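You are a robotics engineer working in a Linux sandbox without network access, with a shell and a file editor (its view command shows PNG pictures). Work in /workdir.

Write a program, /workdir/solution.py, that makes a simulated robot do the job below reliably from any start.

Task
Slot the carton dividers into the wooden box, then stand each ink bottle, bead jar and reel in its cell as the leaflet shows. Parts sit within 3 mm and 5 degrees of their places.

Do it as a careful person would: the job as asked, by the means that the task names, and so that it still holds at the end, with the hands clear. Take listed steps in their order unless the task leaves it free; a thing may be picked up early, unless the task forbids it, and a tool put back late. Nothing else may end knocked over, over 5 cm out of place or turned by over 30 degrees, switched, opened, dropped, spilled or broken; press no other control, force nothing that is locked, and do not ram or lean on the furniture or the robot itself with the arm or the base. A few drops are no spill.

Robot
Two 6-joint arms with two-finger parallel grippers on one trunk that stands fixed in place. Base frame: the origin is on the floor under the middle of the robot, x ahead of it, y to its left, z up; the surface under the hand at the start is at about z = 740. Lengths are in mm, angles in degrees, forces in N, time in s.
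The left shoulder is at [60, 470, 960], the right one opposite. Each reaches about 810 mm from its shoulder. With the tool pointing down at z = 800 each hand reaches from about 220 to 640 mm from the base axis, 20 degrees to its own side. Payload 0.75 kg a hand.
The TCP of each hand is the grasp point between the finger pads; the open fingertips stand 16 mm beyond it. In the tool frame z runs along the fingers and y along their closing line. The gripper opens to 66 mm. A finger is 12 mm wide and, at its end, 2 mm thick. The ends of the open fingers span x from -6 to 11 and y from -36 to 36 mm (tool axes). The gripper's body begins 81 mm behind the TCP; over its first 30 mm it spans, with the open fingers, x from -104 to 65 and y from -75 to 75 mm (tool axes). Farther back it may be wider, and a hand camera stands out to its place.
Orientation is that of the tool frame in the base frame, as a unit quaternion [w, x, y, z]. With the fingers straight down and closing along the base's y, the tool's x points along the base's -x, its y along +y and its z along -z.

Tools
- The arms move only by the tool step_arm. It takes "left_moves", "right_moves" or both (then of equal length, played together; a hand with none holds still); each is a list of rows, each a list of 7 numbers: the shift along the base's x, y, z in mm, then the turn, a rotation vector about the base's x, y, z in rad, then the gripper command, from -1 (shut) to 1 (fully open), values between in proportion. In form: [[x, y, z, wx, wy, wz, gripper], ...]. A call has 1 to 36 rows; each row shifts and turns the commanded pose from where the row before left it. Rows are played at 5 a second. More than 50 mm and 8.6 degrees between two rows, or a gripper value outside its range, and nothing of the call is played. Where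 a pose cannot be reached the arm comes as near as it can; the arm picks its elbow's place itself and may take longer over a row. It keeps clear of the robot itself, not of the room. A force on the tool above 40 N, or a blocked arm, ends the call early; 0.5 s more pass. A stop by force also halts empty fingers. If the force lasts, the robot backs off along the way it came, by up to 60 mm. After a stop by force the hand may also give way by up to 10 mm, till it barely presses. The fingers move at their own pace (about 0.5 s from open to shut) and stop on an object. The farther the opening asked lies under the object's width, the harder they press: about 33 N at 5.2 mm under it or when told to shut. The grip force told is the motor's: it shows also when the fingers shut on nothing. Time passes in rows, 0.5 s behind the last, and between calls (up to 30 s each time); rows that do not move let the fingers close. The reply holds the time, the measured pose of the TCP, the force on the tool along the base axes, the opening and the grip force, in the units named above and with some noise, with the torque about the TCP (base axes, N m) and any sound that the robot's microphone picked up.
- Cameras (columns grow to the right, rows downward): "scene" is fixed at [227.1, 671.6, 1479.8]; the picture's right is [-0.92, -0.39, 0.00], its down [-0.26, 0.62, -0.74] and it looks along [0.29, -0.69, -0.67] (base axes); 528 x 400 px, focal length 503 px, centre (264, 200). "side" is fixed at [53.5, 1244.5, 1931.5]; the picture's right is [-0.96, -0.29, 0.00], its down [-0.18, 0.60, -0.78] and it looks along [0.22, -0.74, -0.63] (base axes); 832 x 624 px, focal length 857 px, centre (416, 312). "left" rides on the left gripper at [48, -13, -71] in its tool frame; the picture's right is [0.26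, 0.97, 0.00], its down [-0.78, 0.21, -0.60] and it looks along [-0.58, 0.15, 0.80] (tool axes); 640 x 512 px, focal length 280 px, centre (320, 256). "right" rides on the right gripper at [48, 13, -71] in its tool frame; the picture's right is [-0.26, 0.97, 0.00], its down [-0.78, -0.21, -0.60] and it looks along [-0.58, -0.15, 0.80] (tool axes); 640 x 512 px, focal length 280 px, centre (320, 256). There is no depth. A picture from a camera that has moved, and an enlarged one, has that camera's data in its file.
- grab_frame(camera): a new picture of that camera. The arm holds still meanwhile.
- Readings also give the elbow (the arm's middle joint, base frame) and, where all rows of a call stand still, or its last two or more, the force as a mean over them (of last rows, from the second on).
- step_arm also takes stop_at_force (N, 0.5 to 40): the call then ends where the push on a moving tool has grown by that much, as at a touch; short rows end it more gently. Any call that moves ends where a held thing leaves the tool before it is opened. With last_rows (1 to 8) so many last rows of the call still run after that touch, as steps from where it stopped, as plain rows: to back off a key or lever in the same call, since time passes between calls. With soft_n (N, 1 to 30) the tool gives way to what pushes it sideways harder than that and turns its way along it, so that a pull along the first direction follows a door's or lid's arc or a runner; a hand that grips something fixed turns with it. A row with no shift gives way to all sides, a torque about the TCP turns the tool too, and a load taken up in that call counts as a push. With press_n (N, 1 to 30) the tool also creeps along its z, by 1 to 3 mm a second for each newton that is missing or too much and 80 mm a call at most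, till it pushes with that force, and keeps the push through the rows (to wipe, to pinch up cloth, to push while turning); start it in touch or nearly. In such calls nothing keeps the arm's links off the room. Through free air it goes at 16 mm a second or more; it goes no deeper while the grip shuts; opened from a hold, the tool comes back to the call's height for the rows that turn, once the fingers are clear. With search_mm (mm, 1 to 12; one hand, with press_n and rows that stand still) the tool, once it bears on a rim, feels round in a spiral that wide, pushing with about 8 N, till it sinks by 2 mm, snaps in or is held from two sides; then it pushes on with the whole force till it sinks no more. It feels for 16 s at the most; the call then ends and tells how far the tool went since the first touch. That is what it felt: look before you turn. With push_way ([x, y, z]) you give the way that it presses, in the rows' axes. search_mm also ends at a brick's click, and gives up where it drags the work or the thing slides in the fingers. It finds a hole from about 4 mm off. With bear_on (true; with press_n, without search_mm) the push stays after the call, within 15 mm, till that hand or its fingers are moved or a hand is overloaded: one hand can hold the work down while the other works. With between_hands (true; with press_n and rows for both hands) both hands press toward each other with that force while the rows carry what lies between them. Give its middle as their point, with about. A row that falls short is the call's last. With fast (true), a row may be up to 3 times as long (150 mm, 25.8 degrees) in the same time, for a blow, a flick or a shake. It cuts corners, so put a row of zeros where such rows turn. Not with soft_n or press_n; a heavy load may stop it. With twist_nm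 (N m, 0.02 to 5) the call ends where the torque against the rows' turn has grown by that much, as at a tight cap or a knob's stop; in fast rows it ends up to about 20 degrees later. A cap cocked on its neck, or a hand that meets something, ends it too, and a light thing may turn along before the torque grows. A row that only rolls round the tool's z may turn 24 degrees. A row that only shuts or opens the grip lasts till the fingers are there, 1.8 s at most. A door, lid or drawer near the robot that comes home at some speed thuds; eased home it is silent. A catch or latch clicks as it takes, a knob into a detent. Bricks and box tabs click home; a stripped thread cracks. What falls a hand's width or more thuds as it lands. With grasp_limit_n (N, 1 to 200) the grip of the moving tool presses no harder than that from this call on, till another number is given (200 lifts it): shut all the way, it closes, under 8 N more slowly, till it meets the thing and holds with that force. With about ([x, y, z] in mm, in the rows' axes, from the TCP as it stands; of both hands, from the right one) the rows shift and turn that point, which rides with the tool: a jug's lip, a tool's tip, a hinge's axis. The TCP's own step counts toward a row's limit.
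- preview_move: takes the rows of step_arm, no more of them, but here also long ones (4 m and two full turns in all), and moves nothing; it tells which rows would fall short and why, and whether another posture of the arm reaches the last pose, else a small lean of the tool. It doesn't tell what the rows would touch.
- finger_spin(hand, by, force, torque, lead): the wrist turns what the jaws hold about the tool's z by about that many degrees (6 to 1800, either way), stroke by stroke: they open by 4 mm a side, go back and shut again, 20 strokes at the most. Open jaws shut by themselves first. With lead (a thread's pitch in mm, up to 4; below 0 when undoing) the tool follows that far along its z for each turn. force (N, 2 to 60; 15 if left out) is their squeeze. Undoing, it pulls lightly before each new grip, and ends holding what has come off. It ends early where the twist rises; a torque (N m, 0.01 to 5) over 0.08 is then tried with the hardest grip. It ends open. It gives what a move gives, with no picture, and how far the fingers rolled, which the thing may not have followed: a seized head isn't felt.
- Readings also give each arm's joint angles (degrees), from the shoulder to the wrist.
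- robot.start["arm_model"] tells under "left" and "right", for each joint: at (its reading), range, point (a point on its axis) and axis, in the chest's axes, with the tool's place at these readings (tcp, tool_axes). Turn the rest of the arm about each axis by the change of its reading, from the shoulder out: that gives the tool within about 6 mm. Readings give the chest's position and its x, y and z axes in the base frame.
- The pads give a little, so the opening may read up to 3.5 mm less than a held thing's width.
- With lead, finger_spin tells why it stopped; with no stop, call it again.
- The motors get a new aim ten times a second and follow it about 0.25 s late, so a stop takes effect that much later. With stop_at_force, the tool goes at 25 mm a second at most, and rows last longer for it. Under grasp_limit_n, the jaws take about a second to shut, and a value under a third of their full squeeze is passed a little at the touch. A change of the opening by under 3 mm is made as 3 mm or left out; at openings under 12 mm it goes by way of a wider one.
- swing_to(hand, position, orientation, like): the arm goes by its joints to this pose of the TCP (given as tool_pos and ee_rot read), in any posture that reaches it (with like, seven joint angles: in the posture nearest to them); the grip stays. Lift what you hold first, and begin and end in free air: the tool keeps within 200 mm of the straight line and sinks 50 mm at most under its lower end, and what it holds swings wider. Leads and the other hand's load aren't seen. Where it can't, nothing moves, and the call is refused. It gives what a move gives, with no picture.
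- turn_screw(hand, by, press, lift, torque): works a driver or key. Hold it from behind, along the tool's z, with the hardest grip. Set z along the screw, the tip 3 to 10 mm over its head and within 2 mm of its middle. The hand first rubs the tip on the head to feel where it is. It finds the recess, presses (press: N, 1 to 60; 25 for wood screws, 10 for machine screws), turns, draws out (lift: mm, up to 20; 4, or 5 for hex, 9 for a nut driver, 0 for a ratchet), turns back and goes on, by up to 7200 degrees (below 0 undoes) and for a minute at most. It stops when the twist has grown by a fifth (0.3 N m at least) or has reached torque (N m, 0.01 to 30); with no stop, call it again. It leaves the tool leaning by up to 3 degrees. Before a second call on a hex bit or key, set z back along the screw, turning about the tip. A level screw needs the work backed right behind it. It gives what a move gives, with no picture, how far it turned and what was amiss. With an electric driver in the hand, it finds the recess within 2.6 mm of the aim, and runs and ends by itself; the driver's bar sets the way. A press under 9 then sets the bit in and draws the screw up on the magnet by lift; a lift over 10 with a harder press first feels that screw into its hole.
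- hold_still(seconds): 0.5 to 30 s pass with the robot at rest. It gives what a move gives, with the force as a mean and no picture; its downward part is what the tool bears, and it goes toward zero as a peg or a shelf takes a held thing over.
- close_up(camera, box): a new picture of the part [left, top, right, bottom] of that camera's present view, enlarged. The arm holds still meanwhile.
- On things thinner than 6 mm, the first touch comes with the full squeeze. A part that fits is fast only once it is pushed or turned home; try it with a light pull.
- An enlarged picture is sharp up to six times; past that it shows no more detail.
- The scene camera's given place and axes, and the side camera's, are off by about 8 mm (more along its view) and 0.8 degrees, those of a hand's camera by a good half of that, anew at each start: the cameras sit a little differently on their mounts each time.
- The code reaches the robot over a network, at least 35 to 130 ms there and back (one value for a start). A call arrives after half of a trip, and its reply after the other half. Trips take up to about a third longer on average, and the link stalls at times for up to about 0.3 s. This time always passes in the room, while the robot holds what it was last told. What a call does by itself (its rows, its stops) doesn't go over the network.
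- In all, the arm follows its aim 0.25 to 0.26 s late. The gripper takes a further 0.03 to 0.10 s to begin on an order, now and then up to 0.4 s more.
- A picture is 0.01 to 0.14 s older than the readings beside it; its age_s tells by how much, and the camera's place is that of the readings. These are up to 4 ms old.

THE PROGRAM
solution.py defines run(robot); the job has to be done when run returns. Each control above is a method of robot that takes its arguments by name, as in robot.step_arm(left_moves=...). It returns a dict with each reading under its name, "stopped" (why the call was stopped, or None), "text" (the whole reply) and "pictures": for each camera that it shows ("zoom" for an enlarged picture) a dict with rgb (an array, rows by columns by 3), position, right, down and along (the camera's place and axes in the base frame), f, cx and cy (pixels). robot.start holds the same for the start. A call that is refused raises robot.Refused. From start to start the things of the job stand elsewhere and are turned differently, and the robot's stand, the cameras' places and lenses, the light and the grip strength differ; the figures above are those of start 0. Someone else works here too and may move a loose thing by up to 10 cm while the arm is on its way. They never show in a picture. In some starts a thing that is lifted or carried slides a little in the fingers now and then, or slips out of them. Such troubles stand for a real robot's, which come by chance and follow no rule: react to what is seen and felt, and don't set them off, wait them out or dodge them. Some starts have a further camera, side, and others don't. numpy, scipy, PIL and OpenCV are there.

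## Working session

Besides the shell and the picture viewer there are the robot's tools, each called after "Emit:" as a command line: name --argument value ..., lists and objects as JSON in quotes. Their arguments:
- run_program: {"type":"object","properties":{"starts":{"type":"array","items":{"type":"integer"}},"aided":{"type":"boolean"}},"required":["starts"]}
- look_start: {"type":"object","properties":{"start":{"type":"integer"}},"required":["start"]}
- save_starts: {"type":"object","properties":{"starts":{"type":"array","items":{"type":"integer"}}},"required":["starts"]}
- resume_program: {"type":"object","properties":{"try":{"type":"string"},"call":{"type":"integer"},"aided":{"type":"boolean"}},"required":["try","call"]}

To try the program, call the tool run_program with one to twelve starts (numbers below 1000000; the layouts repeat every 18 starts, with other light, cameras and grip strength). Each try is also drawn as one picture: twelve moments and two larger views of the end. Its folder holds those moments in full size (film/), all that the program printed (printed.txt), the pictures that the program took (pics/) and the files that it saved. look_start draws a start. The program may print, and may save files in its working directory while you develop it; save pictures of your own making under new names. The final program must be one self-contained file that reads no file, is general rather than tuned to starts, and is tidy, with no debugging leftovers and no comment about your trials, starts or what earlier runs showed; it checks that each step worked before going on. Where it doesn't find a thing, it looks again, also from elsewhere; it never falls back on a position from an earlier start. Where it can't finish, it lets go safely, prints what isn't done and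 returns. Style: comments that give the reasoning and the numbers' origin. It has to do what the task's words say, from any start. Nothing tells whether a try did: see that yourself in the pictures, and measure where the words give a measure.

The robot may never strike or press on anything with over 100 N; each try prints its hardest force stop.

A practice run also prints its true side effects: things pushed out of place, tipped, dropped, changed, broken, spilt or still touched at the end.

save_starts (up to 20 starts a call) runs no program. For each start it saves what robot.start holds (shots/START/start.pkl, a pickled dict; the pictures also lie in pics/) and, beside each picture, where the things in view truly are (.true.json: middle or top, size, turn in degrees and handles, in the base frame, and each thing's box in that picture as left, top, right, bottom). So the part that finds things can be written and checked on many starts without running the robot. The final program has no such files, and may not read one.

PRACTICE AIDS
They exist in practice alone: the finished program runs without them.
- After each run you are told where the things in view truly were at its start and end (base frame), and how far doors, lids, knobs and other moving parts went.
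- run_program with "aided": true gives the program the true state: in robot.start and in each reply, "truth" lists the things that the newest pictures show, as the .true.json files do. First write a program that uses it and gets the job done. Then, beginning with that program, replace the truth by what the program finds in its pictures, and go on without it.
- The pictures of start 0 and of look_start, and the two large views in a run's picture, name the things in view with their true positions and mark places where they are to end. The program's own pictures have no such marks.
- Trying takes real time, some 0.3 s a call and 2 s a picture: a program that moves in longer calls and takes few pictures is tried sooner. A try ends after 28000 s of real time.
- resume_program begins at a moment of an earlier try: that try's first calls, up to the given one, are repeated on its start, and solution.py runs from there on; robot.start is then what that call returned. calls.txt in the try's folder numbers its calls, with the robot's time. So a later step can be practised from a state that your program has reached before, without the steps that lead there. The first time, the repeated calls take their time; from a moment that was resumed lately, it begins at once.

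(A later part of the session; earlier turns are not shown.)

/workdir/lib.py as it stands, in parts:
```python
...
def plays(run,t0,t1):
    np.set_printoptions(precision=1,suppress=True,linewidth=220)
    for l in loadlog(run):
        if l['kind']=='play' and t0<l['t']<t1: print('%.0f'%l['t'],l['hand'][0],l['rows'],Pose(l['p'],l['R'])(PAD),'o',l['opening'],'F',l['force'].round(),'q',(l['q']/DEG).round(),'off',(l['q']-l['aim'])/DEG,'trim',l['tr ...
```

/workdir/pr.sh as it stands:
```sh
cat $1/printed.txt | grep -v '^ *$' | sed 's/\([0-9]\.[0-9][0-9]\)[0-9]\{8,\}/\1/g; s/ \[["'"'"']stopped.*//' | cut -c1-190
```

Emit:
run_program --starts '[59,61,62,63,65,66,69,71,74,78,82,85]'

```text
start 59: the program ran to its end; ended at 992 s after 731 calls; force stops 0; side effects: none; picture: runs/015_start59/film.png
truly, at the start (base frame, mm): long divider middle [565.0, 195.0, 760.0], turned -90.0 degrees; long divider middle [605.0, 195.0, 760.0], turned -90.0 degrees; short divider middle [445.0, 195.0, 760.0], turned -90.0 degrees; short divider middle [485.0, 195.0, 760.0], turned -90.0 degrees; short divider middle [525.0, 195.0, 760.0], turned -90.0 degrees; red ink bottle middle [672.0, -198.0, 778.0], turned -2.0 degrees; yellow ink bottle middle [401.0, -193.0, 778.0], turned 80.0 degrees; green ink bottle middle [714.0, -330.0, 769.0], turned -138.0 degrees; blue ink bottle middle [652.0, -437.0, 778.0], turned 125.0 degrees; pink bead jar middle [377.0, -413.0, 763.0], turned -154.0 degrees; teal bead jar middle [636.0, 62.0, 772.0], turned -140.0 degrees; purple bead jar middle [505.0, -272.0, 772.0], turned 125.0 degrees; orange bead jar middle [582.0, -240.0, 772.0], turned 58.0 degrees; white thread reel middle [672.0, -117.0, 775.0],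 turned -5.0 degrees; brown thread reel middle [667.0, -272.0, 775.0], turned 85.0 degrees; grey thread reel middle [642.0, -345.0, 775.0], turned 48.0 degrees
truly, at the end (base frame, mm): long divider middle [547.0, -65.0, 765.0], turned -90.0 degrees; long divider middle [502.0, -65.0, 765.0], turned -90.0 degrees; short divider middle [525.0, -20.0, 765.0], turned 0.0 degrees; short divider middle [524.0, -66.0, 765.0], turned 0.0 degrees; short divider middle [525.0, -110.0, 765.0], turned 180.0 degrees; red ink bottle middle [569.0, 2.0, 783.0], turned -38.0 degrees; yellow ink bottle middle [569.0, -44.0, 783.0], turned 49.0 degrees; green ink bottle middle [570.0, -88.0, 783.0], turned -139.0 degrees; blue ink bottle middle [569.0, -133.0, 783.0], turned 113.0 degrees; pink bead jar middle [524.0, 2.0, 777.0], turned -10.0 degrees; teal bead jar middle [525.0, -44.0, 777.0], turned -147.0 degrees; purple bead jar middle [523.0, -87.0, 777.0], turned -175.0 degrees; orange bead jar middle [524.0, -133.0, 777.0], turned 112.0 degrees; white thread reel middle [480.0, 1.0, 780.0], turned -53.0 degrees; brown thread reel middle [480.0, -44.0, 780.0], turned 50.0 degrees; grey thread reel middle [479.0, -88.0, 780.0], turned 90.0 degrees
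                                                                                                                                                                                                                                                                                                                                                                                                                                                                                                                                                                                                                                                                                                                                                                                                                                                                                                                                                                                                                                                                                                                                                                                                                                                                                                                                                                                                                                                                                                                                                                                                                                                                                                                                                                                                                                                                                                                                                                                                                                                                                                                                                                                                                                                                                                                                                                                                                                                                                                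                                                                           
All parts are in place.

start 61: the program ran to its end; ended at 1060 s after 718 calls; force stops 0; side effects: none; picture: runs/015_start61/film.png
truly, at the start (base frame, mm): long divider middle [565.0, 245.0, 760.0], turned -90.0 degrees; long divider middle [605.0, 245.0, 760.0], turned -90.0 degrees; short divider middle [445.0, 245.0, 760.0], turned -90.0 degrees; short divider middle [485.0, 245.0, 760.0], turned -90.0 degrees; short divider middle [525.0, 245.0, 760.0], turned -90.0 degrees; red ink bottle middle [649.0, -202.0, 778.0], turned -19.0 degrees; yellow ink bottle middle [304.0, -30.0, 769.0], turned 56.0 degrees; green ink bottle middle [593.0, -283.0, 778.0], turned -79.0 degrees; blue ink bottle middle [510.0, -330.0, 778.0], turned -90.0 degrees; pink bead jar middle [296.0, -264.0, 763.0], turned 177.0 degrees; teal bead jar middle [633.0, 0.0, 772.0], turned 62.0 degrees; purple bead jar middle [525.0, -193.0, 772.0], turned 100.0 degrees; orange bead jar middle [580.0, -175.0, 772.0], turned -90.0 degrees; white thread reel middle [681.0, -68.0, 775.0], turned 54.0 degrees; brown thread reel middle [672.0, -148.0, 775.0], turned -99.0 degrees; grey thread reel middle [601.0, -371.0, 775.0], turned 31.0 degrees
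truly, at the end (base frame, mm): long divider middle [547.0, -15.0, 765.0], turned -90.0 degrees; long divider middle [502.0, -15.0, 765.0], turned -90.0 degrees; short divider middle [525.0, 30.0, 765.0], turned 0.0 degrees; short divider middle [525.0, -14.0, 765.0], turned 0.0 degrees; short divider middle [525.0, -60.0, 765.0], turned 0.0 degrees; red ink bottle middle [571.0, 52.0, 783.0], turned -24.0 degrees; yellow ink bottle middle [570.0, 7.0, 783.0], turned 146.0 degrees; green ink bottle middle [571.0, -37.0, 783.0], turned 28.0 degrees; blue ink bottle middle [569.0, -84.0, 783.0], turned -96.0 degrees; pink bead jar middle [525.0, 53.0, 777.0], turned 131.0 degrees; teal bead jar middle [524.0, 9.0, 777.0], turned 57.0 degrees; purple bead jar middle [524.0, -37.0, 777.0], turned 160.0 degrees; orange bead jar middle [524.0, -82.0, 777.0], turned -42.0 degrees; white thread reel middle [480.0, 53.0, 780.0], turned 77.0 degrees; brown thread reel middle [481.0, 8.0, 780.0], turned -135.0 degrees; grey thread reel middle [480.0, -36.0, 780.0], turned 74.0 degrees
                                                                                                                                                                                                                                                                                                                                                                                                                                                                                                                                                                                                                                                                                                                                                                                                                                                                                                                                                                                                                                                                                                                                                                                                                                                                                                                                                         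                                                                                                                                                                                                                                                                                                                                                                                                                                                                                                                                                                                                                                                                                                                                                                                                                                                                                                                                                                                                                                                                                                                                                                                                                  
All parts are in place.

start 62: the program ran to its end; ended at 912 s after 674 calls; force stops 0; side effects: none; picture: runs/015_start62/film.png
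truly, at the start (base frame, mm): long divider middle [565.0, 245.0, 760.0], turned -90.0 degrees; long divider middle [605.0, 245.0, 760.0], turned -90.0 degrees; short divider middle [445.0, 245.0, 760.0], turned -90.0 degrees; short divider middle [485.0, 245.0, 760.0], turned -90.0 degrees; short divider middle [525.0, 245.0, 760.0], turned -90.0 degrees; red ink bottle middle [580.0, -237.0, 778.0], turned -90.0 degrees; yellow ink bottle middle [344.0, -31.0, 769.0], turned 152.0 degrees; green ink bottle middle [570.0, -347.0, 778.0], turned 12.0 degrees; blue ink bottle middle [643.0, -375.0, 778.0], turned -76.0 degrees; pink bead jar middle [412.0, -372.0, 772.0], turned -47.0 degrees; teal bead jar middle [631.0, -70.0, 772.0], turned 180.0 degrees; purple bead jar middle [510.0, -237.0, 772.0], turned -90.0 degrees; orange bead jar middle [543.0, -163.0, 772.0], turned 159.0 degrees; white thread reel middle [650.0, -237.0, 775.0], turned -90.0 degrees; brown thread reel middle [634.0, -10.0, 775.0], turned 14.0 degrees; grey thread reel middle [624.0, -309.0, 775.0], turned 2.0 degrees
truly, at the end (base frame, mm): long divider middle [503.0, -16.0, 765.0], turned -90.0 degrees; long divider middle [548.0, -16.0, 765.0], turned -90.0 degrees; short divider middle [525.0, 30.0, 765.0], turned 0.0 degrees; short divider middle [525.0, -61.0, 765.0], turned 0.0 degrees; short divider middle [526.0, -16.0, 765.0], turned 0.0 degrees; red ink bottle middle [571.0, 51.0, 783.0], turned -104.0 degrees; yellow ink bottle middle [570.0, 8.0, 783.0], turned -108.0 degrees; green ink bottle middle [570.0, -38.0, 783.0], turned 149.0 degrees; blue ink bottle middle [569.0, -84.0, 783.0], turned -90.0 degrees; pink bead jar middle [526.0, 51.0, 777.0], turned 146.0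 degrees; teal bead jar middle [526.0, 7.0, 777.0], turned 166.0 degrees; purple bead jar middle [526.0, -38.0, 777.0], turned -103.0 degrees; orange bead jar middle [524.0, -83.0, 777.0], turned -156.0 degrees; white thread reel middle [480.0, 52.0, 780.0], turned -80.0 degrees; brown thread reel middle [481.0, 7.0, 780.0], turned 86.0 degrees; grey thread reel middle [480.0, -38.0, 780.0], turned 42.0 degrees
                                                                                                                                                                                                                                                                                                                                                                                                                                                                                                                                                                                                                                                                                                                                                                                                                                                                                                                                                                                                                                                                                                                                                                                                                                                                                                                                                                                                                                                                                                                                                                                                                                                                                                                                                                                                                                                                                                                                                                                                                                                                 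                                                                                                                                                                                                                                                                                                                                                                                                                                                                                                          
All parts are in place.

start 63: the program ran to its end; ended at 956 s after 690 calls; force stops 0; side effects: none; picture: runs/015_start63/film.png
truly, at the start (base frame, mm): long divider middle [565.0, 245.0, 760.0], turned -90.0 degrees; long divider middle [605.0, 245.0, 760.0], turned -90.0 degrees; short divider middle [445.0, 245.0, 760.0], turned -90.0 degrees; short divider middle [485.0, 245.0, 760.0], turned -90.0 degrees; short divider middle [525.0, 245.0, 760.0], turned -90.0 degrees; red ink bottle middle [580.0, -237.0, 778.0], turned -90.0 degrees; yellow ink bottle middle [398.0, -26.0, 778.0], turned 39.0 degrees; green ink bottle middle [583.0, -375.0, 778.0], turned -157.0 degrees; blue ink bottle middle [525.0, -365.0, 778.0], turned 105.0 degrees; pink bead jar middle [468.0, -275.0, 772.0], turned 178.0 degrees; teal bead jar middle [587.0, -162.0, 772.0], turned 53.0 degrees; purple bead jar middle [641.0, -41.0, 772.0], turned -159.0 degrees; orange bead jar middle [631.0, 107.0, 772.0], turned 10.0 degrees; white thread reel middle [684.0, -127.0, 775.0], turned -87.0 degrees; brown thread reel middle [510.0, -175.0, 775.0], turned -90.0 degrees; grey thread reel middle [522.0, -306.0, 775.0], turned -86.0 degrees
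truly, at the end (base frame, mm): long divider middle [503.0, -17.0, 765.0], turned -91.0 degrees; long divider middle [548.0, -17.0, 765.0], turned -91.0 degrees; short divider middle [526.0, 28.0, 765.0], turned -1.0 degrees; short divider middle [526.0, -17.0, 765.0], turned 179.0 degrees; short divider middle [525.0, -61.0, 765.0], turned 179.0 degrees; red ink bottle middle [571.0, 51.0, 783.0], turned -114.0 degrees; yellow ink bottle middle [570.0, 5.0, 783.0], turned 122.0 degrees; green ink bottle middle [571.0, -41.0, 783.0], turned -61.0 degrees; blue ink bottle middle [570.0, -85.0, 783.0], turned 62.0 degrees; pink bead jar middle [525.0, 50.0, 777.0], turned 167.0 degrees; teal bead jar middle [526.0, 6.0, 777.0], turned 106.0 degrees; purple bead jar middle [525.0, -39.0, 777.0], turned -129.0 degrees; orange bead jar middle [524.0, -85.0, 777.0], turned 21.0 degrees; white thread reel middle [481.0, 51.0, 780.0], turned -58.0 degrees; brown thread reel middle [481.0, 7.0, 780.0], turned -64.0 degrees; grey thread reel middle [480.0, -39.0, 780.0], turned -43.0 degrees
                                                                                                                                                                                                                                                                                                                                                                                                                                                                                                                                                                                                                                                                                                                                                                                                                                                                                                                                                                                                                                                                                                                                                                                                                                                                                                                                                 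                                                                                                                                                                                                                                                                                                                                                                                                                                                                                                                                                                                                                                                                                                                                                                                                                                                                                                                                                                                                                                                                                                                                                                                                                          
All parts are in place.

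start 65: the program ran to its end; ended at 958 s after 712 calls; force stops 0; side effects: none; picture: runs/015_start65/film.png
truly, at the start (base frame, mm): long divider middle [565.0, 195.0, 760.0], turned -90.0 degrees; long divider middle [605.0, 195.0, 760.0], turned -90.0 degrees; short divider middle [445.0, 195.0, 760.0], turned -90.0 degrees; short divider middle [485.0, 195.0, 760.0], turned -90.0 degrees; short divider middle [525.0, 195.0, 760.0], turned -90.0 degrees; red ink bottle middle [630.0, -79.0, 778.0], turned 9.0 degrees; yellow ink bottle middle [400.0, -194.0, 778.0], turned -80.0 degrees; green ink bottle middle [740.0, -415.0, 756.0], turned -84.0 degrees; blue ink bottle middle [536.0, -395.0, 778.0], turned -26.0 degrees; pink bead jar middle [473.0, -334.0, 772.0], turned 106.0 degrees; teal bead jar middle [635.0, -235.0, 772.0], turned 167.0 degrees; purple bead jar middle [660.0, -157.0, 772.0], turned 139.0 degrees; orange bead jar middle [580.0, -225.0, 772.0], turned -90.0 degrees; white thread reel middle [650.0, -287.0, 775.0], turned -90.0 degrees; brown thread reel middle [510.0, -225.0, 775.0], turned -90.0 degrees; grey thread reel middle [640.0, -420.0, 775.0], turned -28.0 degrees
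truly, at the end (base frame, mm): long divider middle [547.0, -66.0, 765.0], turned -91.0 degrees; long divider middle [502.0, -65.0, 765.0], turned -91.0 degrees; short divider middle [526.0, -20.0, 765.0], turned -1.0 degrees; short divider middle [525.0, -65.0, 765.0], turned -1.0 degrees; short divider middle [523.0, -110.0, 765.0], turned 179.0 degrees; red ink bottle middle [572.0, 2.0, 783.0], turned 20.0 degrees; yellow ink bottle middle [571.0, -43.0, 783.0], turned -117.0 degrees; green ink bottle middle [569.0, -88.0, 783.0], turned -101.0 degrees; blue ink bottle middle [569.0, -134.0, 783.0], turned 3.0 degrees; pink bead jar middle [526.0, 3.0, 777.0], turned 98.0 degrees; teal bead jar middle [525.0, -43.0, 777.0], turned -163.0 degrees; purple bead jar middle [523.0, -89.0, 777.0], turned 168.0 degrees; orange bead jar middle [523.0, -133.0, 777.0], turned -37.0 degrees; white thread reel middle [482.0, 4.0, 780.0], turned -37.0 degrees; brown thread reel middle [480.0, -43.0, 780.0], turned -79.0 degrees; grey thread reel middle [479.0, -87.0, 780.0], turned 14.0 degrees
                                                                                                                                                                                                                                                                                                                                                                                                                                                                                                                                                                                                                                                                                                                                                                                                                                                                                                                                                                                                                                                                                                                                                                                                                                                                                                                                             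                                                                                                                                                                                                                                                                                                                                                                                                                                                                                                                                                                                                                                                                                                                                                                                                                                                                                                                                                                                                                                                                                                                                                                                                                              
All parts are in place.

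start 66: the program ran to its end; ended at 912 s after 673 calls; force stops 0; side effects: none; picture: runs/015_start66/film.png
truly, at the start (base frame, mm): long divider middle [565.0, 245.0, 760.0], turned -90.0 degrees; long divider middle [605.0, 245.0, 760.0], turned -90.0 degrees; short divider middle [445.0, 245.0, 760.0], turned -90.0 degrees; short divider middle [485.0, 245.0, 760.0], turned -90.0 degrees; short divider middle [525.0, 245.0, 760.0], turned -90.0 degrees; red ink bottle middle [643.0, -111.0, 778.0], turned 147.0 degrees; yellow ink bottle middle [398.0, -94.0, 778.0], turned -151.0 degrees; green ink bottle middle [582.0, -377.0, 778.0], turned -95.0 degrees; blue ink bottle middle [712.0, -319.0, 769.0], turned 71.0 degrees; pink bead jar middle [404.0, -348.0, 772.0], turned 102.0 degrees; teal bead jar middle [639.0, 39.0, 772.0], turned -149.0 degrees; purple bead jar middle [531.0, -227.0, 772.0], turned -65.0 degrees; orange bead jar middle [580.0, -175.0, 772.0], turned -90.0 degrees; white thread reel middle [650.0, -237.0, 775.0], turned -90.0 degrees; brown thread reel middle [510.0, -175.0, 775.0], turned -90.0 degrees; grey thread reel middle [595.0, -265.0, 775.0], turned -42.0 degrees
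truly, at the end (base frame, mm): long divider middle [502.0, -15.0, 765.0], turned -91.0 degrees; long divider middle [547.0, -16.0, 765.0], turned -91.0 degrees; short divider middle [526.0, 29.0, 765.0], turned -1.0 degrees; short divider middle [525.0, -16.0, 765.0], turned -1.0 degrees; short divider middle [524.0, -60.0, 765.0], turned -1.0 degrees; red ink bottle middle [571.0, 52.0, 783.0], turned -165.0 degrees; yellow ink bottle middle [570.0, 7.0, 783.0], turned -120.0 degrees; green ink bottle middle [569.0, -40.0, 783.0], turned -95.0 degrees; blue ink bottle middle [570.0, -84.0, 783.0], turned 78.0 degrees; pink bead jar middle [526.0, 52.0, 777.0], turned -72.0 degrees; teal bead jar middle [525.0, 7.0, 777.0], turned -120.0 degrees; purple bead jar middle [525.0, -38.0, 777.0], turned -75.0 degrees; orange bead jar middle [523.0, -83.0, 777.0], turned -29.0 degrees; white thread reel middle [480.0, 53.0, 780.0], turned -35.0 degrees; brown thread reel middle [479.0, 6.0, 780.0], turned -58.0 degrees; grey thread reel middle [480.0, -38.0, 780.0], turned 7.0 degrees
                                                                                                                                                                                                                                                                                                                                                                                                                                                                                                                                                                                                                                                                                                                                                                                                                                                                                                                                                                                                                                                                                                                                                                                                                                                                                                                                                   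                                                                                                                                                                                                                                                                                                                                                                                                                                                                                                                                                                                                                                                                                                                                                                                                                                                                                                                                                                                                                                                                                                                                                                                                                        
All parts are in place.

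start 69: the program ran to its end; ended at 818 s after 644 calls; force stops 0; side effects: none; picture: runs/015_start69/film.png
truly, at the start (base frame, mm): long divider middle [565.0, 245.0, 760.0], turned -90.0 degrees; long divider middle [605.0, 245.0, 760.0], turned -90.0 degrees; short divider middle [445.0, 245.0, 760.0], turned -90.0 degrees; short divider middle [485.0, 245.0, 760.0], turned -90.0 degrees; short divider middle [525.0, 245.0, 760.0], turned -90.0 degrees; red ink bottle middle [580.0, -237.0, 778.0], turned -90.0 degrees; yellow ink bottle middle [340.0, -88.0, 769.0], turned -88.0 degrees; green ink bottle middle [625.0, -392.0, 778.0], turned -6.0 degrees; blue ink bottle middle [571.0, -354.0, 778.0], turned -153.0 degrees; pink bead jar middle [302.0, -227.0, 763.0], turned -18.0 degrees; teal bead jar middle [646.0, -129.0, 772.0], turned 1.0 degrees; purple bead jar middle [510.0, -237.0, 772.0], turned -90.0 degrees; orange bead jar middle [580.0, -175.0, 772.0], turned -90.0 degrees; white thread reel middle [650.0, -237.0, 775.0], turned -90.0 degrees; brown thread reel middle [631.0, -61.0, 775.0], turned 26.0 degrees; grey thread reel middle [663.0, -312.0, 775.0], turned -7.0 degrees
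truly, at the end (base frame, mm): long divider middle [502.0, -13.0, 765.0], turned -90.0 degrees; long divider middle [547.0, -14.0, 765.0], turned -90.0 degrees; short divider middle [524.0, 31.0, 765.0], turned 0.0 degrees; short divider middle [525.0, -14.0, 765.0], turned 180.0 degrees; short divider middle [524.0, -58.0, 765.0], turned 0.0 degrees; red ink bottle middle [570.0, 54.0, 783.0], turned 10.0 degrees; yellow ink bottle middle [569.0, 9.0, 783.0], turned -6.0 degrees; green ink bottle middle [568.0, -36.0, 783.0], turned 100.0 degrees; blue ink bottle middle [569.0, -82.0, 783.0], turned 176.0 degrees; pink bead jar middle [525.0, 54.0, 777.0], turned -50.0 degrees; teal bead jar middle [524.0, 9.0, 777.0], turned 17.0 degrees; purple bead jar middle [524.0, -36.0, 777.0], turned -104.0 degrees; orange bead jar middle [524.0, -82.0, 777.0], turned -44.0 degrees; white thread reel middle [480.0, 53.0, 780.0], turned -75.0 degrees; brown thread reel middle [480.0, 9.0, 780.0], turned -11.0 degrees; grey thread reel middle [479.0, -37.0, 780.0], turned 33.0 degrees
                                                                                                                                                                                                                                                                                                                                                                                                                                                                                                                                                                                                                                                                                                                                                                                                                                                                                                                                                                                                                                                                                                                                                                                                                                                                                                                                                       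                                                                                                                                                                                                                                                                                                                                                                                                                                                                                                                                                                                                                                                                                                                                                                                                                                                                                                                                                                                                                                                                                                                                                                                                                    
All parts are in place.

start 71: the program ran to its end; ended at 988 s after 721 calls; force stops 0; side effects: none; picture: runs/015_start71/film.png
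truly, at the start (base frame, mm): long divider middle [565.0, 245.0, 760.0], turned -90.0 degrees; long divider middle [605.0, 245.0, 760.0], turned -90.0 degrees; short divider middle [445.0, 245.0, 760.0], turned -90.0 degrees; short divider middle [485.0, 245.0, 760.0], turned -90.0 degrees; short divider middle [525.0, 245.0, 760.0], turned -90.0 degrees; red ink bottle middle [682.0, -151.0, 778.0], turned -147.0 degrees; yellow ink bottle middle [305.0, -112.0, 769.0], turned -47.0 degrees; green ink bottle middle [632.0, -331.0, 778.0], turned 107.0 degrees; blue ink bottle middle [528.0, -329.0, 778.0], turned -54.0 degrees; pink bead jar middle [315.0, -307.0, 763.0], turned 0.0 degrees; teal bead jar middle [666.0, -60.0, 772.0], turned 39.0 degrees; purple bead jar middle [510.0, -237.0, 772.0], turned -90.0 degrees; orange bead jar middle [614.0, -157.0, 772.0], turned 144.0 degrees; white thread reel middle [650.0, -237.0, 775.0], turned -90.0 degrees; brown thread reel middle [510.0, -175.0, 775.0], turned -90.0 degrees; grey thread reel middle [734.0, -359.0, 756.0], turned -91.0 degrees
truly, at the end (base frame, mm): long divider middle [504.0, -14.0, 765.0], turned -89.0 degrees; long divider middle [549.0, -13.0, 765.0], turned -89.0 degrees; short divider middle [526.0, 31.0, 765.0], turned 1.0 degrees; short divider middle [526.0, -14.0, 765.0], turned 1.0 degrees; short divider middle [527.0, -59.0, 765.0], turned 0.0 degrees; red ink bottle middle [570.0, 55.0, 783.0], turned -94.0 degrees; yellow ink bottle middle [570.0, 10.0, 783.0], turned 7.0 degrees; green ink bottle middle [572.0, -37.0, 783.0], turned -145.0 degrees; blue ink bottle middle [571.0, -80.0, 783.0], turned -61.0 degrees; pink bead jar middle [525.0, 54.0, 777.0], turned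 -80.0 degrees; teal bead jar middle [526.0, 10.0, 777.0], turned 21.0 degrees; purple bead jar middle [526.0, -35.0, 777.0], turned -97.0 degrees; orange bead jar middle [527.0, -82.0, 777.0], turned 136.0 degrees; white thread reel middle [481.0, 54.0, 780.0], turned -73.0 degrees; brown thread reel middle [481.0, 9.0, 780.0], turned -61.0 degrees; grey thread reel middle [482.0, -36.0, 780.0], turned -130.0 degrees
                                                                                                                                                                                                                                                                                                                                                                                                                                                                                                                                                                                                                                                                                                                                                                                                                                                                                                                                                                                                                                                                                                                                                                                                                                                                                                                                                                                                                                                                                                                                                                                                                                                                                                                                                                                                                                                                                                                                                                                                                                                          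                                                                                                                                                                                                                                                                                                                                                                                                                                                                                                                 
All parts are in place.

start 74: the program ran to its end; ended at 1044 s after 691 calls; force stops 0; side effects: none; picture: runs/015_start74/film.png
truly, at the start (base frame, mm): long divider middle [565.0, 345.0, 760.0], turned -90.0 degrees; long divider middle [605.0, 345.0, 760.0], turned -90.0 degrees; short divider middle [445.0, 345.0, 760.0], turned -90.0 degrees; short divider middle [485.0, 345.0, 760.0], turned -90.0 degrees; short divider middle [525.0, 345.0, 760.0], turned -90.0 degrees; red ink bottle middle [669.0, -140.0, 778.0], turned -46.0 degrees; yellow ink bottle middle [340.0, -92.0, 756.0], turned 87.0 degrees; green ink bottle middle [625.0, -333.0, 756.0], turned -180.0 degrees; blue ink bottle middle [610.0, -225.0, 778.0], turned -92.0 degrees; pink bead jar middle [466.0, -279.0, 772.0], turned 48.0 degrees; teal bead jar middle [500.0, -118.0, 772.0], turned -18.0 degrees; purple bead jar middle [631.0, 108.0, 772.0], turned 16.0 degrees; orange bead jar middle [631.0, 216.0, 772.0], turned -155.0 degrees; white thread reel middle [556.0, -61.0, 775.0], turned 87.0 degrees; brown thread reel middle [670.0, 34.0, 775.0], turned 131.0 degrees; grey thread reel middle [539.0, -262.0, 775.0], turned 33.0 degrees
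truly, at the end (base frame, mm): long divider middle [546.0, 85.0, 765.0], turned 89.0 degrees; long divider middle [501.0, 85.0, 765.0], turned -91.0 degrees; short divider middle [524.0, 130.0, 765.0], turned 0.0 degrees; short divider middle [524.0, 85.0, 765.0], turned -1.0 degrees; short divider middle [523.0, 40.0, 765.0], turned 0.0 degrees; red ink bottle middle [570.0, 152.0, 783.0], turned -22.0 degrees; yellow ink bottle middle [568.0, 107.0, 783.0], turned -82.0 degrees; green ink bottle middle [570.0, 62.0, 783.0], turned -72.0 degrees; blue ink bottle middle [569.0, 18.0, 783.0], turned -44.0 degrees; pink bead jar middle [523.0, 152.0, 777.0], turned 30.0 degrees; teal bead jar middle [525.0, 109.0, 777.0], turned 29.0 degrees; purple bead jar middle [524.0, 61.0, 777.0], turned -39.0 degrees; orange bead jar middle [524.0, 17.0, 777.0], turned 138.0 degrees; white thread reel middle [479.0, 153.0, 780.0], turned 44.0 degrees; brown thread reel middle [480.0, 108.0, 780.0], turned 154.0 degrees; grey thread reel middle [479.0, 63.0, 780.0], turned 152.0 degrees
                                                                                                                                                                                                                                                                                                                                                                                                                                                                                                                                                                                                                                                                                                                                                                                                                                                                                                                                                                                                                                                                                                                                                                                                                                                                                                                                                        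                                                                                                                                                                                                                                                                                                                                                                                                                                                                                                                                                                                                                                                                                                                                                                                                                                                                                                                                                                                                                                                                                                                                                                                                                   
All parts are in place.

start 78: the program ran to its end; ended at 336 s after 190 calls; force stops 0; side effects: nb cross2 is still touched; picture: runs/015_start78/film.png
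truly, at the start (base frame, mm): long divider middle [565.0, 245.0, 760.0], turned -90.0 degrees; long divider middle [605.0, 245.0, 760.0], turned -90.0 degrees; short divider middle [445.0, 245.0, 760.0], turned -90.0 degrees; short divider middle [485.0, 245.0, 760.0], turned -90.0 degrees; short divider middle [525.0, 245.0, 760.0], turned -90.0 degrees; red ink bottle middle [650.0, -60.0, 778.0], turned 122.0 degrees; yellow ink bottle middle [335.0, -30.0, 769.0], turned 140.0 degrees; green ink bottle middle [748.0, -309.0, 756.0], turned -88.0 degrees; blue ink bottle middle [599.0, -261.0, 778.0], turned 74.0 degrees; pink bead jar middle [377.0, -255.0, 763.0], turned -98.0 degrees; teal bead jar middle [637.0, -143.0, 772.0], turned 43.0 degrees; purple bead jar middle [510.0, -237.0, 772.0], turned -90.0 degrees; orange bead jar middle [580.0, -175.0, 772.0], turned -90.0 degrees; white thread reel middle [650.0, -237.0, 775.0], turned -90.0 degrees; brown thread reel middle [664.0, 20.0, 775.0], turned 148.0 degrees; grey thread reel middle [676.0, -377.0, 775.0], turned 178.0 degrees
truly, at the end (base frame, mm): long divider middle [548.0, -14.0, 765.0], turned -90.0 degrees; long divider middle [503.0, -15.0, 765.0], turned -90.0 degrees; short divider middle [445.0, 245.0, 760.0], turned -90.0 degrees; short divider middle [485.0, 245.0, 760.0], turned -90.0 degrees; short divider middle [399.0, -366.0, 949.0], turned 21.0 degrees; red ink bottle middle [650.0, -60.0, 778.0], turned 122.0 degrees; yellow ink bottle middle [335.0, -30.0, 769.0], turned 140.0 degrees; green ink bottle middle [748.0, -309.0, 756.0], turned -88.0 degrees; blue ink bottle middle [599.0, -261.0, 778.0], turned 74.0 degrees; pink bead jar middle [377.0, -255.0, 763.0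], turned -98.0 degrees; teal bead jar middle [637.0, -143.0, 772.0], turned 43.0 degrees; purple bead jar middle [510.0, -237.0, 772.0], turned -90.0 degrees; orange bead jar middle [580.0, -175.0, 772.0], turned -90.0 degrees; white thread reel middle [650.0, -237.0, 775.0], turned -90.0 degrees; brown thread reel middle [664.0, 20.0, 775.0], turned 148.0 degrees; grey thread reel middle [676.0, -377.0, 775.0], turned 178.0 degrees
                                                                                                                                                                                                                                                                                                                                                                                                                                                                                                                                                                                                                                                                                                                                                                                                                                                                                                                                                                                                                                                                                                                                                                                                                                                                                                                                                                                                                                                                                                                                                                                                                                                                                                                                                                                                                                                                                                                                                                                                                                          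                                                                                                                                                                                                                                                                                                                                             
Not in place: short divider, short divider, short divider, yellow bottle, green bottle, red bottle, blue bottle, teal jar, purple jar, pink jar, orange jar, brown reel, grey reel, white reel, black reel.

start 82: the program ran to its end; ended at 942 s after 663 calls; force stops 0; side effects: none; picture: runs/015_start82/film.png
truly, at the start (base frame, mm): long divider middle [565.0, 345.0, 760.0], turned -90.0 degrees; long divider middle [605.0, 345.0, 760.0], turned -90.0 degrees; short divider middle [445.0, 345.0, 760.0], turned -90.0 degrees; short divider middle [485.0, 345.0, 760.0], turned -90.0 degrees; short divider middle [525.0, 345.0, 760.0], turned -90.0 degrees; red ink bottle middle [672.0, -113.0, 778.0], turned -114.0 degrees; yellow ink bottle middle [291.0, -31.0, 769.0], turned -35.0 degrees; green ink bottle middle [574.0, -278.0, 778.0], turned -12.0 degrees; blue ink bottle middle [672.0, -293.0, 778.0], turned 18.0 degrees; pink bead jar middle [320.0, -186.0, 763.0], turned -171.0 degrees; teal bead jar middle [648.0, -51.0, 772.0], turned -6.0 degrees; purple bead jar middle [657.0, 27.0, 772.0], turned 109.0 degrees; orange bead jar middle [638.0, 182.0, 772.0], turned -51.0 degrees; white thread reel middle [667.0, 124.0, 775.0], turned -57.0 degrees; brown thread reel middle [591.0, -63.0, 775.0], turned 71.0 degrees; grey thread reel middle [553.0, -217.0, 775.0], turned -177.0 degrees
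truly, at the end (base frame, mm): long divider middle [547.0, 85.0, 765.0], turned 90.0 degrees; long divider middle [502.0, 85.0, 765.0], turned -90.0 degrees; short divider middle [525.0, 130.0, 765.0], turned 0.0 degrees; short divider middle [524.0, 85.0, 765.0], turned 0.0 degrees; short divider middle [525.0, 39.0, 765.0], turned 180.0 degrees; red ink bottle middle [570.0, 153.0, 783.0], turned -63.0 degrees; yellow ink bottle middle [570.0, 107.0, 783.0], turned 79.0 degrees; green ink bottle middle [570.0, 62.0, 783.0], turned 103.0 degrees; blue ink bottle middle [570.0, 18.0, 783.0], turned 85.0 degrees; pink bead jar middle [525.0, 152.0, 777.0], turned -166.0 degrees; teal bead jar middle [526.0, 107.0, 777.0], turned 25.0 degrees; purple bead jar middle [525.0, 63.0, 777.0], turned 80.0 degrees; orange bead jar middle [525.0, 18.0, 777.0], turned -87.0 degrees; white thread reel middle [480.0, 152.0, 780.0], turned -153.0 degrees; brown thread reel middle [481.0, 108.0, 780.0], turned 101.0 degrees; grey thread reel middle [480.0, 64.0, 780.0], turned -87.0 degrees
                                                                                                                                                                                                                                                                                                                                                                                                                                                                                                                                                                                                                                                                                                                                                                                                                                                                                                                                                                                                                                                                                                                                                                                                                                                                                                                                                      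                                                                                                                                                                                                                                                                                                                                                                                                                                                                                                                                                                                                                                                                                                                                                                                                                                                                                                                                                                                                                                                                                                                                                                                                                     
All parts are in place.

start 85: the program ran to its end; ended at 1013 s after 724 calls; force stops 0; side effects: none; picture: runs/015_start85/film.png
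truly, at the start (base frame, mm): long divider middle [565.0, 345.0, 760.0], turned -90.0 degrees; long divider middle [605.0, 345.0, 760.0], turned -90.0 degrees; short divider middle [445.0, 345.0, 760.0], turned -90.0 degrees; short divider middle [485.0, 345.0, 760.0], turned -90.0 degrees; short divider middle [525.0, 345.0, 760.0], turned -90.0 degrees; red ink bottle middle [653.0, 55.0, 778.0], turned -155.0 degrees; yellow ink bottle middle [282.0, 55.0, 769.0], turned -106.0 degrees; green ink bottle middle [634.0, -239.0, 778.0], turned -106.0 degrees; blue ink bottle middle [560.0, -152.0, 778.0], turned -165.0 degrees; pink bead jar middle [351.0, -282.0, 757.0], turned -90.0 degrees; teal bead jar middle [665.0, -38.0, 772.0], turned -40.0 degrees; purple bead jar middle [510.0, -137.0, 772.0], turned -90.0 degrees; orange bead jar middle [673.0, 200.0, 772.0], turned -32.0 degrees; white thread reel middle [650.0, -137.0, 775.0], turned -90.0 degrees; brown thread reel middle [510.0, -75.0, 775.0], turned -90.0 degrees; grey thread reel middle [593.0, -334.0, 756.0], turned -180.0 degrees
truly, at the end (base frame, mm): long divider middle [548.0, 85.0, 765.0], turned -90.0 degrees; long divider middle [503.0, 85.0, 765.0], turned -91.0 degrees; short divider middle [525.0, 130.0, 765.0], turned 0.0 degrees; short divider middle [525.0, 85.0, 765.0], turned 179.0 degrees; short divider middle [525.0, 40.0, 765.0], turned 0.0 degrees; red ink bottle middle [571.0, 152.0, 783.0], turned -122.0 degrees; yellow ink bottle middle [571.0, 107.0, 783.0], turned 48.0 degrees; green ink bottle middle [569.0, 62.0, 783.0], turned -54.0 degrees; blue ink bottle middle [570.0, 16.0, 783.0], turned -107.0 degrees; pink bead jar middle [527.0, 152.0, 777.0], turned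 -53.0 degrees; teal bead jar middle [525.0, 108.0, 777.0], turned -23.0 degrees; purple bead jar middle [526.0, 62.0, 777.0], turned -49.0 degrees; orange bead jar middle [525.0, 18.0, 777.0], turned -82.0 degrees; white thread reel middle [481.0, 154.0, 780.0], turned 81.0 degrees; brown thread reel middle [480.0, 109.0, 780.0], turned -56.0 degrees; grey thread reel middle [480.0, 63.0, 780.0], turned -52.0 degrees
                                                                                                                                                                                                                                                                                                                                                                                                                                                                                                                                                                                                                                                                                                                                                                                                                                                                                                                                                                                                                                                                                                                                                                                                                                                                                                                                                                                                                                                                                                                                                                                                                                                                                                                                                                                                                                                                                                                                                                                                                                                          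                                                                                                                                                                                                                                                                                                                                                                                                                                                                                                                 
All parts are in place.
```

```bash
cd /workdir; cp -r src keep/src_015; sh pr.sh runs/015_start78 | sed -n '/short divider L/,$p' | uniq -c | cut -c1-150 | head -30; for s in 59 61 62 63 65 66 69 71 74 82 85; do echo == $s; sh pr.sh runs/015_start$s | grep 'While\|!!\|No way\|errors' | sed 's/errors \[\([^ ]* \)\{5\}/[/'; done | cut -c1-150; cat /tmp/a.txt /tmp/b.txt
```

```text
      1 188/124 p52 short divider L30f x0 h17>440,19(5.4)
      1 197/126 p53   refit short divider True [-0.02 0.05 -0.01] 0.88 122
      1 201/129 p54   refit short divider True [-0.03 -0.01 0.09] 0.97 118
      1 202/130 p54   at grasp [0.21 0.29 0.11 -0.05 -0.18 0.3]
      1 204/131 p54   shut 2.0 1.2 33.3
      1 222/139 p57   refit box True [-0.11 -0.03 -0.01] 0.97 330
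      1 222/139 p57   hold short divider 0.9 0.9 [-0.36 -0.16 0.31] [-1.01 0.97 -0.07] opening 1.2
      1 229/145 p60   hold short divider 0.64 0.74 [-11.01 -0.32 -2.76] [-0.41 7.03 0.04] opening 1.2
      1 233/147 p60   at grasp [0.11 -0.56 -0.5 -0.68 0.42 0.25]
      1 234/148 p60   shut 2.0 0.9 33.3
      1 242/152 p60 short divider R36 x-41 h17>(0.0)
      1 251/157 p63   refit box True [-0.0 0.01 0.0] 0.97 258
      1 251/157 p63   hold short divider 0.43 1.11 [11.91 -0.07 -2.62] [0.5 -7.23 0.33] opening 0.9
      1 251/157 p63   ends [[-8.99 -1.18 90.47] [-10.03 -2.36 107.29]] [-0.4 -0.4 1.3]
      3 No way to move the short divider just now.
      1 251/157 p63 behind? red bottle 13.08 13.07 13.77
      1 251/157 p63 behind? pink jar 6.9 3.81 6.82
      1 No way to move the short divider just now.
      1 251/157 p63 behind? brown reel 9.65 7.14 13.4
     15 No way to move the short divider just now.
      1 296/166 p67   refit box True [0.03 0.06 -0.01] 0.97 452
      1 296/166 p67   seat 0.87 153 [[-91.5 -0.13 -0.27] [91.5 -0.15 -0.4]]
      1 296/166 p67   seat 0.94 176 [[-91.5 0.18 0.6] [91.5 0.11 0.14]]
      1 296/166 p67 errors [0.36 0.39 inf inf inf 138.24 238.61 inf 181.24 342.17 187.66 200.66 107.8 336.05 184.14 392.08 271.54] [-19.41 0.6 -0.14] 
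     15 No way to move the short divider just now.
      1 309/174 p71   refit box True [-0.0 -0.0 -0.01] 0.95 447
      1 309/174 p71   seat 0.87 152 [[-91.5 -0.12 -0.3] [91.5 -0.14 -0.4]]
      1 309/174 p71   seat 0.92 176 [[-91.5 0.17 0.65] [91.5 0.1 0.22]]
      1 309/174 p71 errors [0.37 0.45 inf inf inf 138.24 238.61 inf 181.24 342.17 187.66 200.66 107.81 336.05 184.14 392.09 271.54] [-19.42 0.6 -0.15]
     15 No way to move the short divider just now.
== 59
941/691 p267 [1.91 0.74 0.84 0.89 0.76 1.01 1.58 0.43 0.7 1.21 0.56 1.03] [-20.42 -0.2 -0.25] [0.0 0.0 -0.01]
992/731 p282 [0.38 0.98 0.78 1.19 0.77 1.08 1.71 0.52 0.73 1.07 0.62 1.33] [-20.39 -0.19 -0.25] [0.0 0.0 0.03]
== 61
1060/718 p290 [0.95 0.5 0.97 1.78 0.68 1.18 1.02 1.15 0.52 0.72 1.19 1.43] [-19.71 0.46 -0.21] [0.0 0.0 -0.3]
== 62
   !! [328.8, 240]
While bringing the brown reel: the brown reel slipped out of the left hand.
912/674 p261 [0.76 1.19 0.77 1.72 1.09 0.68 0.88 1.36 0.65 0.37 0.88 1.08] [-19.39 -0.45 -0.2] [0.0 0.0 -0.03]
== 63
   !! [383.6, 271]
While bringing the purple jar: the purple jar slipped out of the right hand.
956/690 p274 [0.91 0.5 1.02 0.65 1.72 0.83 1.05 1.19 0.91 0.73 0.55 1.1] [-19.6 -1.45 -0.22] [0.0 0.0 -0.67]
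== 65
958/712 p280 [1.58 1.0 1.16 0.69 0.92 0.62 1.28 0.51 1.71 0.58 0.29 0.77] [-20.28 -0.33 -0.21] [0.0 0.0 -0.92]
== 66
While bringing the purple jar: the brown reel is not where it was.
912/673 p270 [0.48 0.6 1.23 1.12 0.77 0.77 0.78 0.46 0.77 1.47 0.72 1.1] [-20.04 -0.31 -0.2] [0.0 0.0 -0.73]
== 69
818/644 p261 [0.96 0.56 1.02 0.47 0.63 0.97 0.79 0.91 1.81 0.56 1.39 1.28] [-20.47 1.65 -0.23] [0.0 0.0 -0.47]
== 71
While bringing the green bottle: the white reel is not where it was.
988/721 p290 [1.11 0.95 1.17 1.49 0.62 1.14 1.51 0.73 0.18 0.72 0.31 0.9] [-18.52 1.64 -0.22] [0.0 0.0 0.56]
== 74
1044/691 p270 [0.45 1.21 0.74 1.02 1.45 1.39 1.33 1.17 0.89 0.3 0.53 0.65] [-20.27 0.23 -0.25] [0.0 0.0 -0.51]
== 82
942/663 p263 [0.34 0.83 0.15 0.96 0.62 1.11 0.79 1.03 0.9 1.15 1.08 1.03] [-20.49 0.22 -0.24] [0.0 0.0 -0.12]
== 85
1013/724 p287 [0.35 0.62 1.07 1.05 1.17 0.86 0.99 0.78 1.01 1.43 0.54 0.54] [-19.52 0.28 -0.24] [0.0 0.0 -0.49]
6 39:15/41 40:15/36 42:15/36 46:15/35 49:16/35 50:15/35 54:15/36 55:15/35
1 39:17/25 40:17/24 42:17/24 46:17/24 49:17/24 50:17/24 54:17/24 55:17/24
2 39:18/19 40:18/19 42:18/19 46:18/19 49:18/19 50:18/19 54:18/19 55:18/19
3 39:17/20 40:16/18 42:16/18 46:16/18 49:17/20 50:16/18 54:18/21 55:17/20
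4 39:14/26 40:14/26 42:14/25 46:14/26 49:14/25 50:14/25 54:14/25 55:14/26
10 39:13/13 40:13/13 42:13/12 46:13/14 49:13/14 50:13/13 54:13/14 55:13/13
11 39:14/27 40:15/26 42:14/26 46:15/26 49:15/26 50:14/24 54:15/26 55:15/27
13 39:18/18 40:18/18 42:18/18 46:18/18 49:18/18 50:18/18 54:18/18 55:18/18
14 39:17/23 40:17/23 42:17/23 46:17/23 49:15/23['teal jar'] 50:17/23 54:17/23 55:17/23
17 39:14/22 40:14/22 42:14/22 46:14/22 49:14/22 50:14/22 54:14/22 55:14/22
```

```bash
cd /workdir; for s in 62 63; do grep -B6 -A14 '!!' runs/015_start$s/printed.txt | sed 's/\([0-9]\.[0-9][0-9]\)[0-9]\{8,\}/\1/g' | cut -c1-330; done; ./py - <<'E'
from lib import *
plays('runs/015_start62',322,330); plays('runs/015_start63',377,385)
E
```

```text
306/230 p105 behind? brown reel inf 5.44 11.7
306/230 p105 brown reel L48 x0 h41>589,143(12.0)
316/232 p106   refit brown reel True [0.38 -0.01 -0.2] 1.0 33
320/236 p107   refit brown reel True [0.47 -0.32 0.03] 0.88 47
321/237 p107   at grasp [-0.25 -0.01 -1.54 0.07 0.46 -0.11]
323/238 p107   shut 32.0 29.8 24.0
   !! [328.8, 240] ['stopped in row 14 (left hand): the held thing left the tool; the commanded pose is now the measured one']
While bringing the brown reel: the brown reel slipped out of the left hand.
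336/245 p109 found; lost: []
336/245 p109 brown reel L110f x0 h26>461,160L(17.9)
347/247 p110   refit brown reel True [-0.07 -0.15 -0.06] 0.93 52
352/250 p111   refit brown reel True [-0.02 0.03 -0.19] 0.95 52
355/254 p111   at grasp [0.19 0.51 0.36 0.19 0.04 -0.15]
356/255 p111   shut 32.0 28.3 24.2
367/258 p112   hold brown reel 1.06 1.06 [-0.05 0.08 -0.62] [-0.0 -0.23 0.02] opening 28.3
370/260 p113   hold brown reel 1.09 1.09 [-0.06 0.07 -0.61] [-0.02 -0.44 0.05] opening 28.3
376/264 p114   refit brown reel True [0.81 -1.54 -0.1] 0.85 52
376/264 p114 yellow bottle L36f x0 h50>(0.5)
379/266 p115   refit yellow bottle True [0.07 -0.02 -0.02] 1.0 32
382/269 p116   refit yellow bottle True [-0.09 0.09 -0.04] 1.0 35
385/272 p116   at grasp [-0.28 0.05 -0.1 0.37 0.14 -0.22]
360/260 p117 behind? purple jar 7.16 3.28 9.37
360/260 p117 purple jar R44 x0 h36>420,-190(9.4)
373/263 p118   refit purple jar True [0.2 -0.17 -0.04] 0.77 42
377/266 p119   refit purple jar True [0.77 0.35 -0.08] 0.87 60
379/269 p119   at grasp [0.42 0.07 0.1 -0.12 -0.35 0.11]
381/270 p119   shut 34.0 32.7 20.8
   !! [383.6, 271] ['stopped in row 8 (right hand): the held thing left the tool; the commanded pose is now the measured one']
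While bringing the purple jar: the purple jar slipped out of the right hand.
390/276 p121 found; lost: []
390/276 p121 purple jar R44 x0 h36>420,-190(9.4)
393/278 p122   refit purple jar True [-0.01 0.09 -0.07] 0.85 41
399/284 p123   refit purple jar True [0.85 0.2 -0.09] 0.86 55
400/285 p123   at grasp [-0.33 -0.41 -1.16 -0.15 0.68 -0.02]
401/286 p123   shut 34.0 32.7 20.8
410/289 p124   hold purple jar 0.97 0.97 [-0.38 -0.01 -0.23] [0.16 0.15 -0.16] opening 32.7
412/291 p125   hold purple jar 0.91 0.91 [-0.02 -0.04 -0.74] [0.08 -0.11 -0.08] opening 32.7
418/295 p126   refit purple jar True [-0.54 -1.75 0.05] 0.94 43
418/295 p126 behind? orange jar 6.24 2.94 7.25
418/295 p126 orange jar L36f x0 h36>300,0(7.2)
428/297 p127   refit orange jar True [-0.33 0.11 -0.05] 0.87 32
432/300 p128   refit orange jar True [0.04 -0.11 0.11] 0.97 32
323 l 4 [635.7 -13.5 792.5] o 29.8 F [ 1. -2. -1.] q [-41.  69.  36.   1.  24.  -3.] off [-0.1  1.7  0.3 -0.   0.   0.1] trim [-0.1  0.4 -0.1]
325 l 10 [635.1 -11.3 870.9] o 29.5 F [ 1. -1. -4.] q [-41.  62.  36.   2.  32.  -3.] off [-0.3  2.3  2.   0.9 -0.4 -0.6] trim [-0.1  0.4 -0.1]
329 l 14 [588.6 144.7 877.6] o 0.0 F [1. 0. 2.] q [-44.  39.  77.  57.  43. -89.] off [ 0.1  0.7  0.1 -0.3  0.3  0. ] trim [-0.1  0.4  0.4]
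378 r 1 [628.9 -44.5 788.2] o 47.9 F [-3. -3.  3.] q [ 38.  64.  44. -11.  27.  18.] off [-0.2  0.7  0.5  0.6  0.  -0.6] trim [-0.1  0.3 -0. ]
378 r 1 [627.2 -46.7 784.3] o 47.9 F [ 1.  1. -1.] q [ 38.  65.  44. -11.  28.  18.] off [-0.1  1.6  0.5  0.   0.3  0.1] trim [-0.1  0.2 -0. ]
379 r 1 [626.8 -45.3 784.8] o 47.9 F [-7. -5.  1.] q [ 38.  65.  44. -10.  28.  17.] off [-0.1  1.5  0.5  0.3  0.5  0.1] trim [-0.1  0.2 -0. ]
381 r 4 [628.4 -44.8 786.6] o 32.7 F [ 4.  3. -0.] q [ 38.  65.  44. -11.  28.  17.] off [-0.2  1.5  0.3 -0.   0.2 -0.1] trim [-0.1  0.2 -0. ]
384 r 10 [626.4 -46.3 846.6] o 0.0 F [-1. -2.  0.] q [38. 58. 44. -9. 34. 15.] off [-0.1  3.4  3.  -0.4 -2.4  0.7] trim [-0.1  0.2 -0. ]
```

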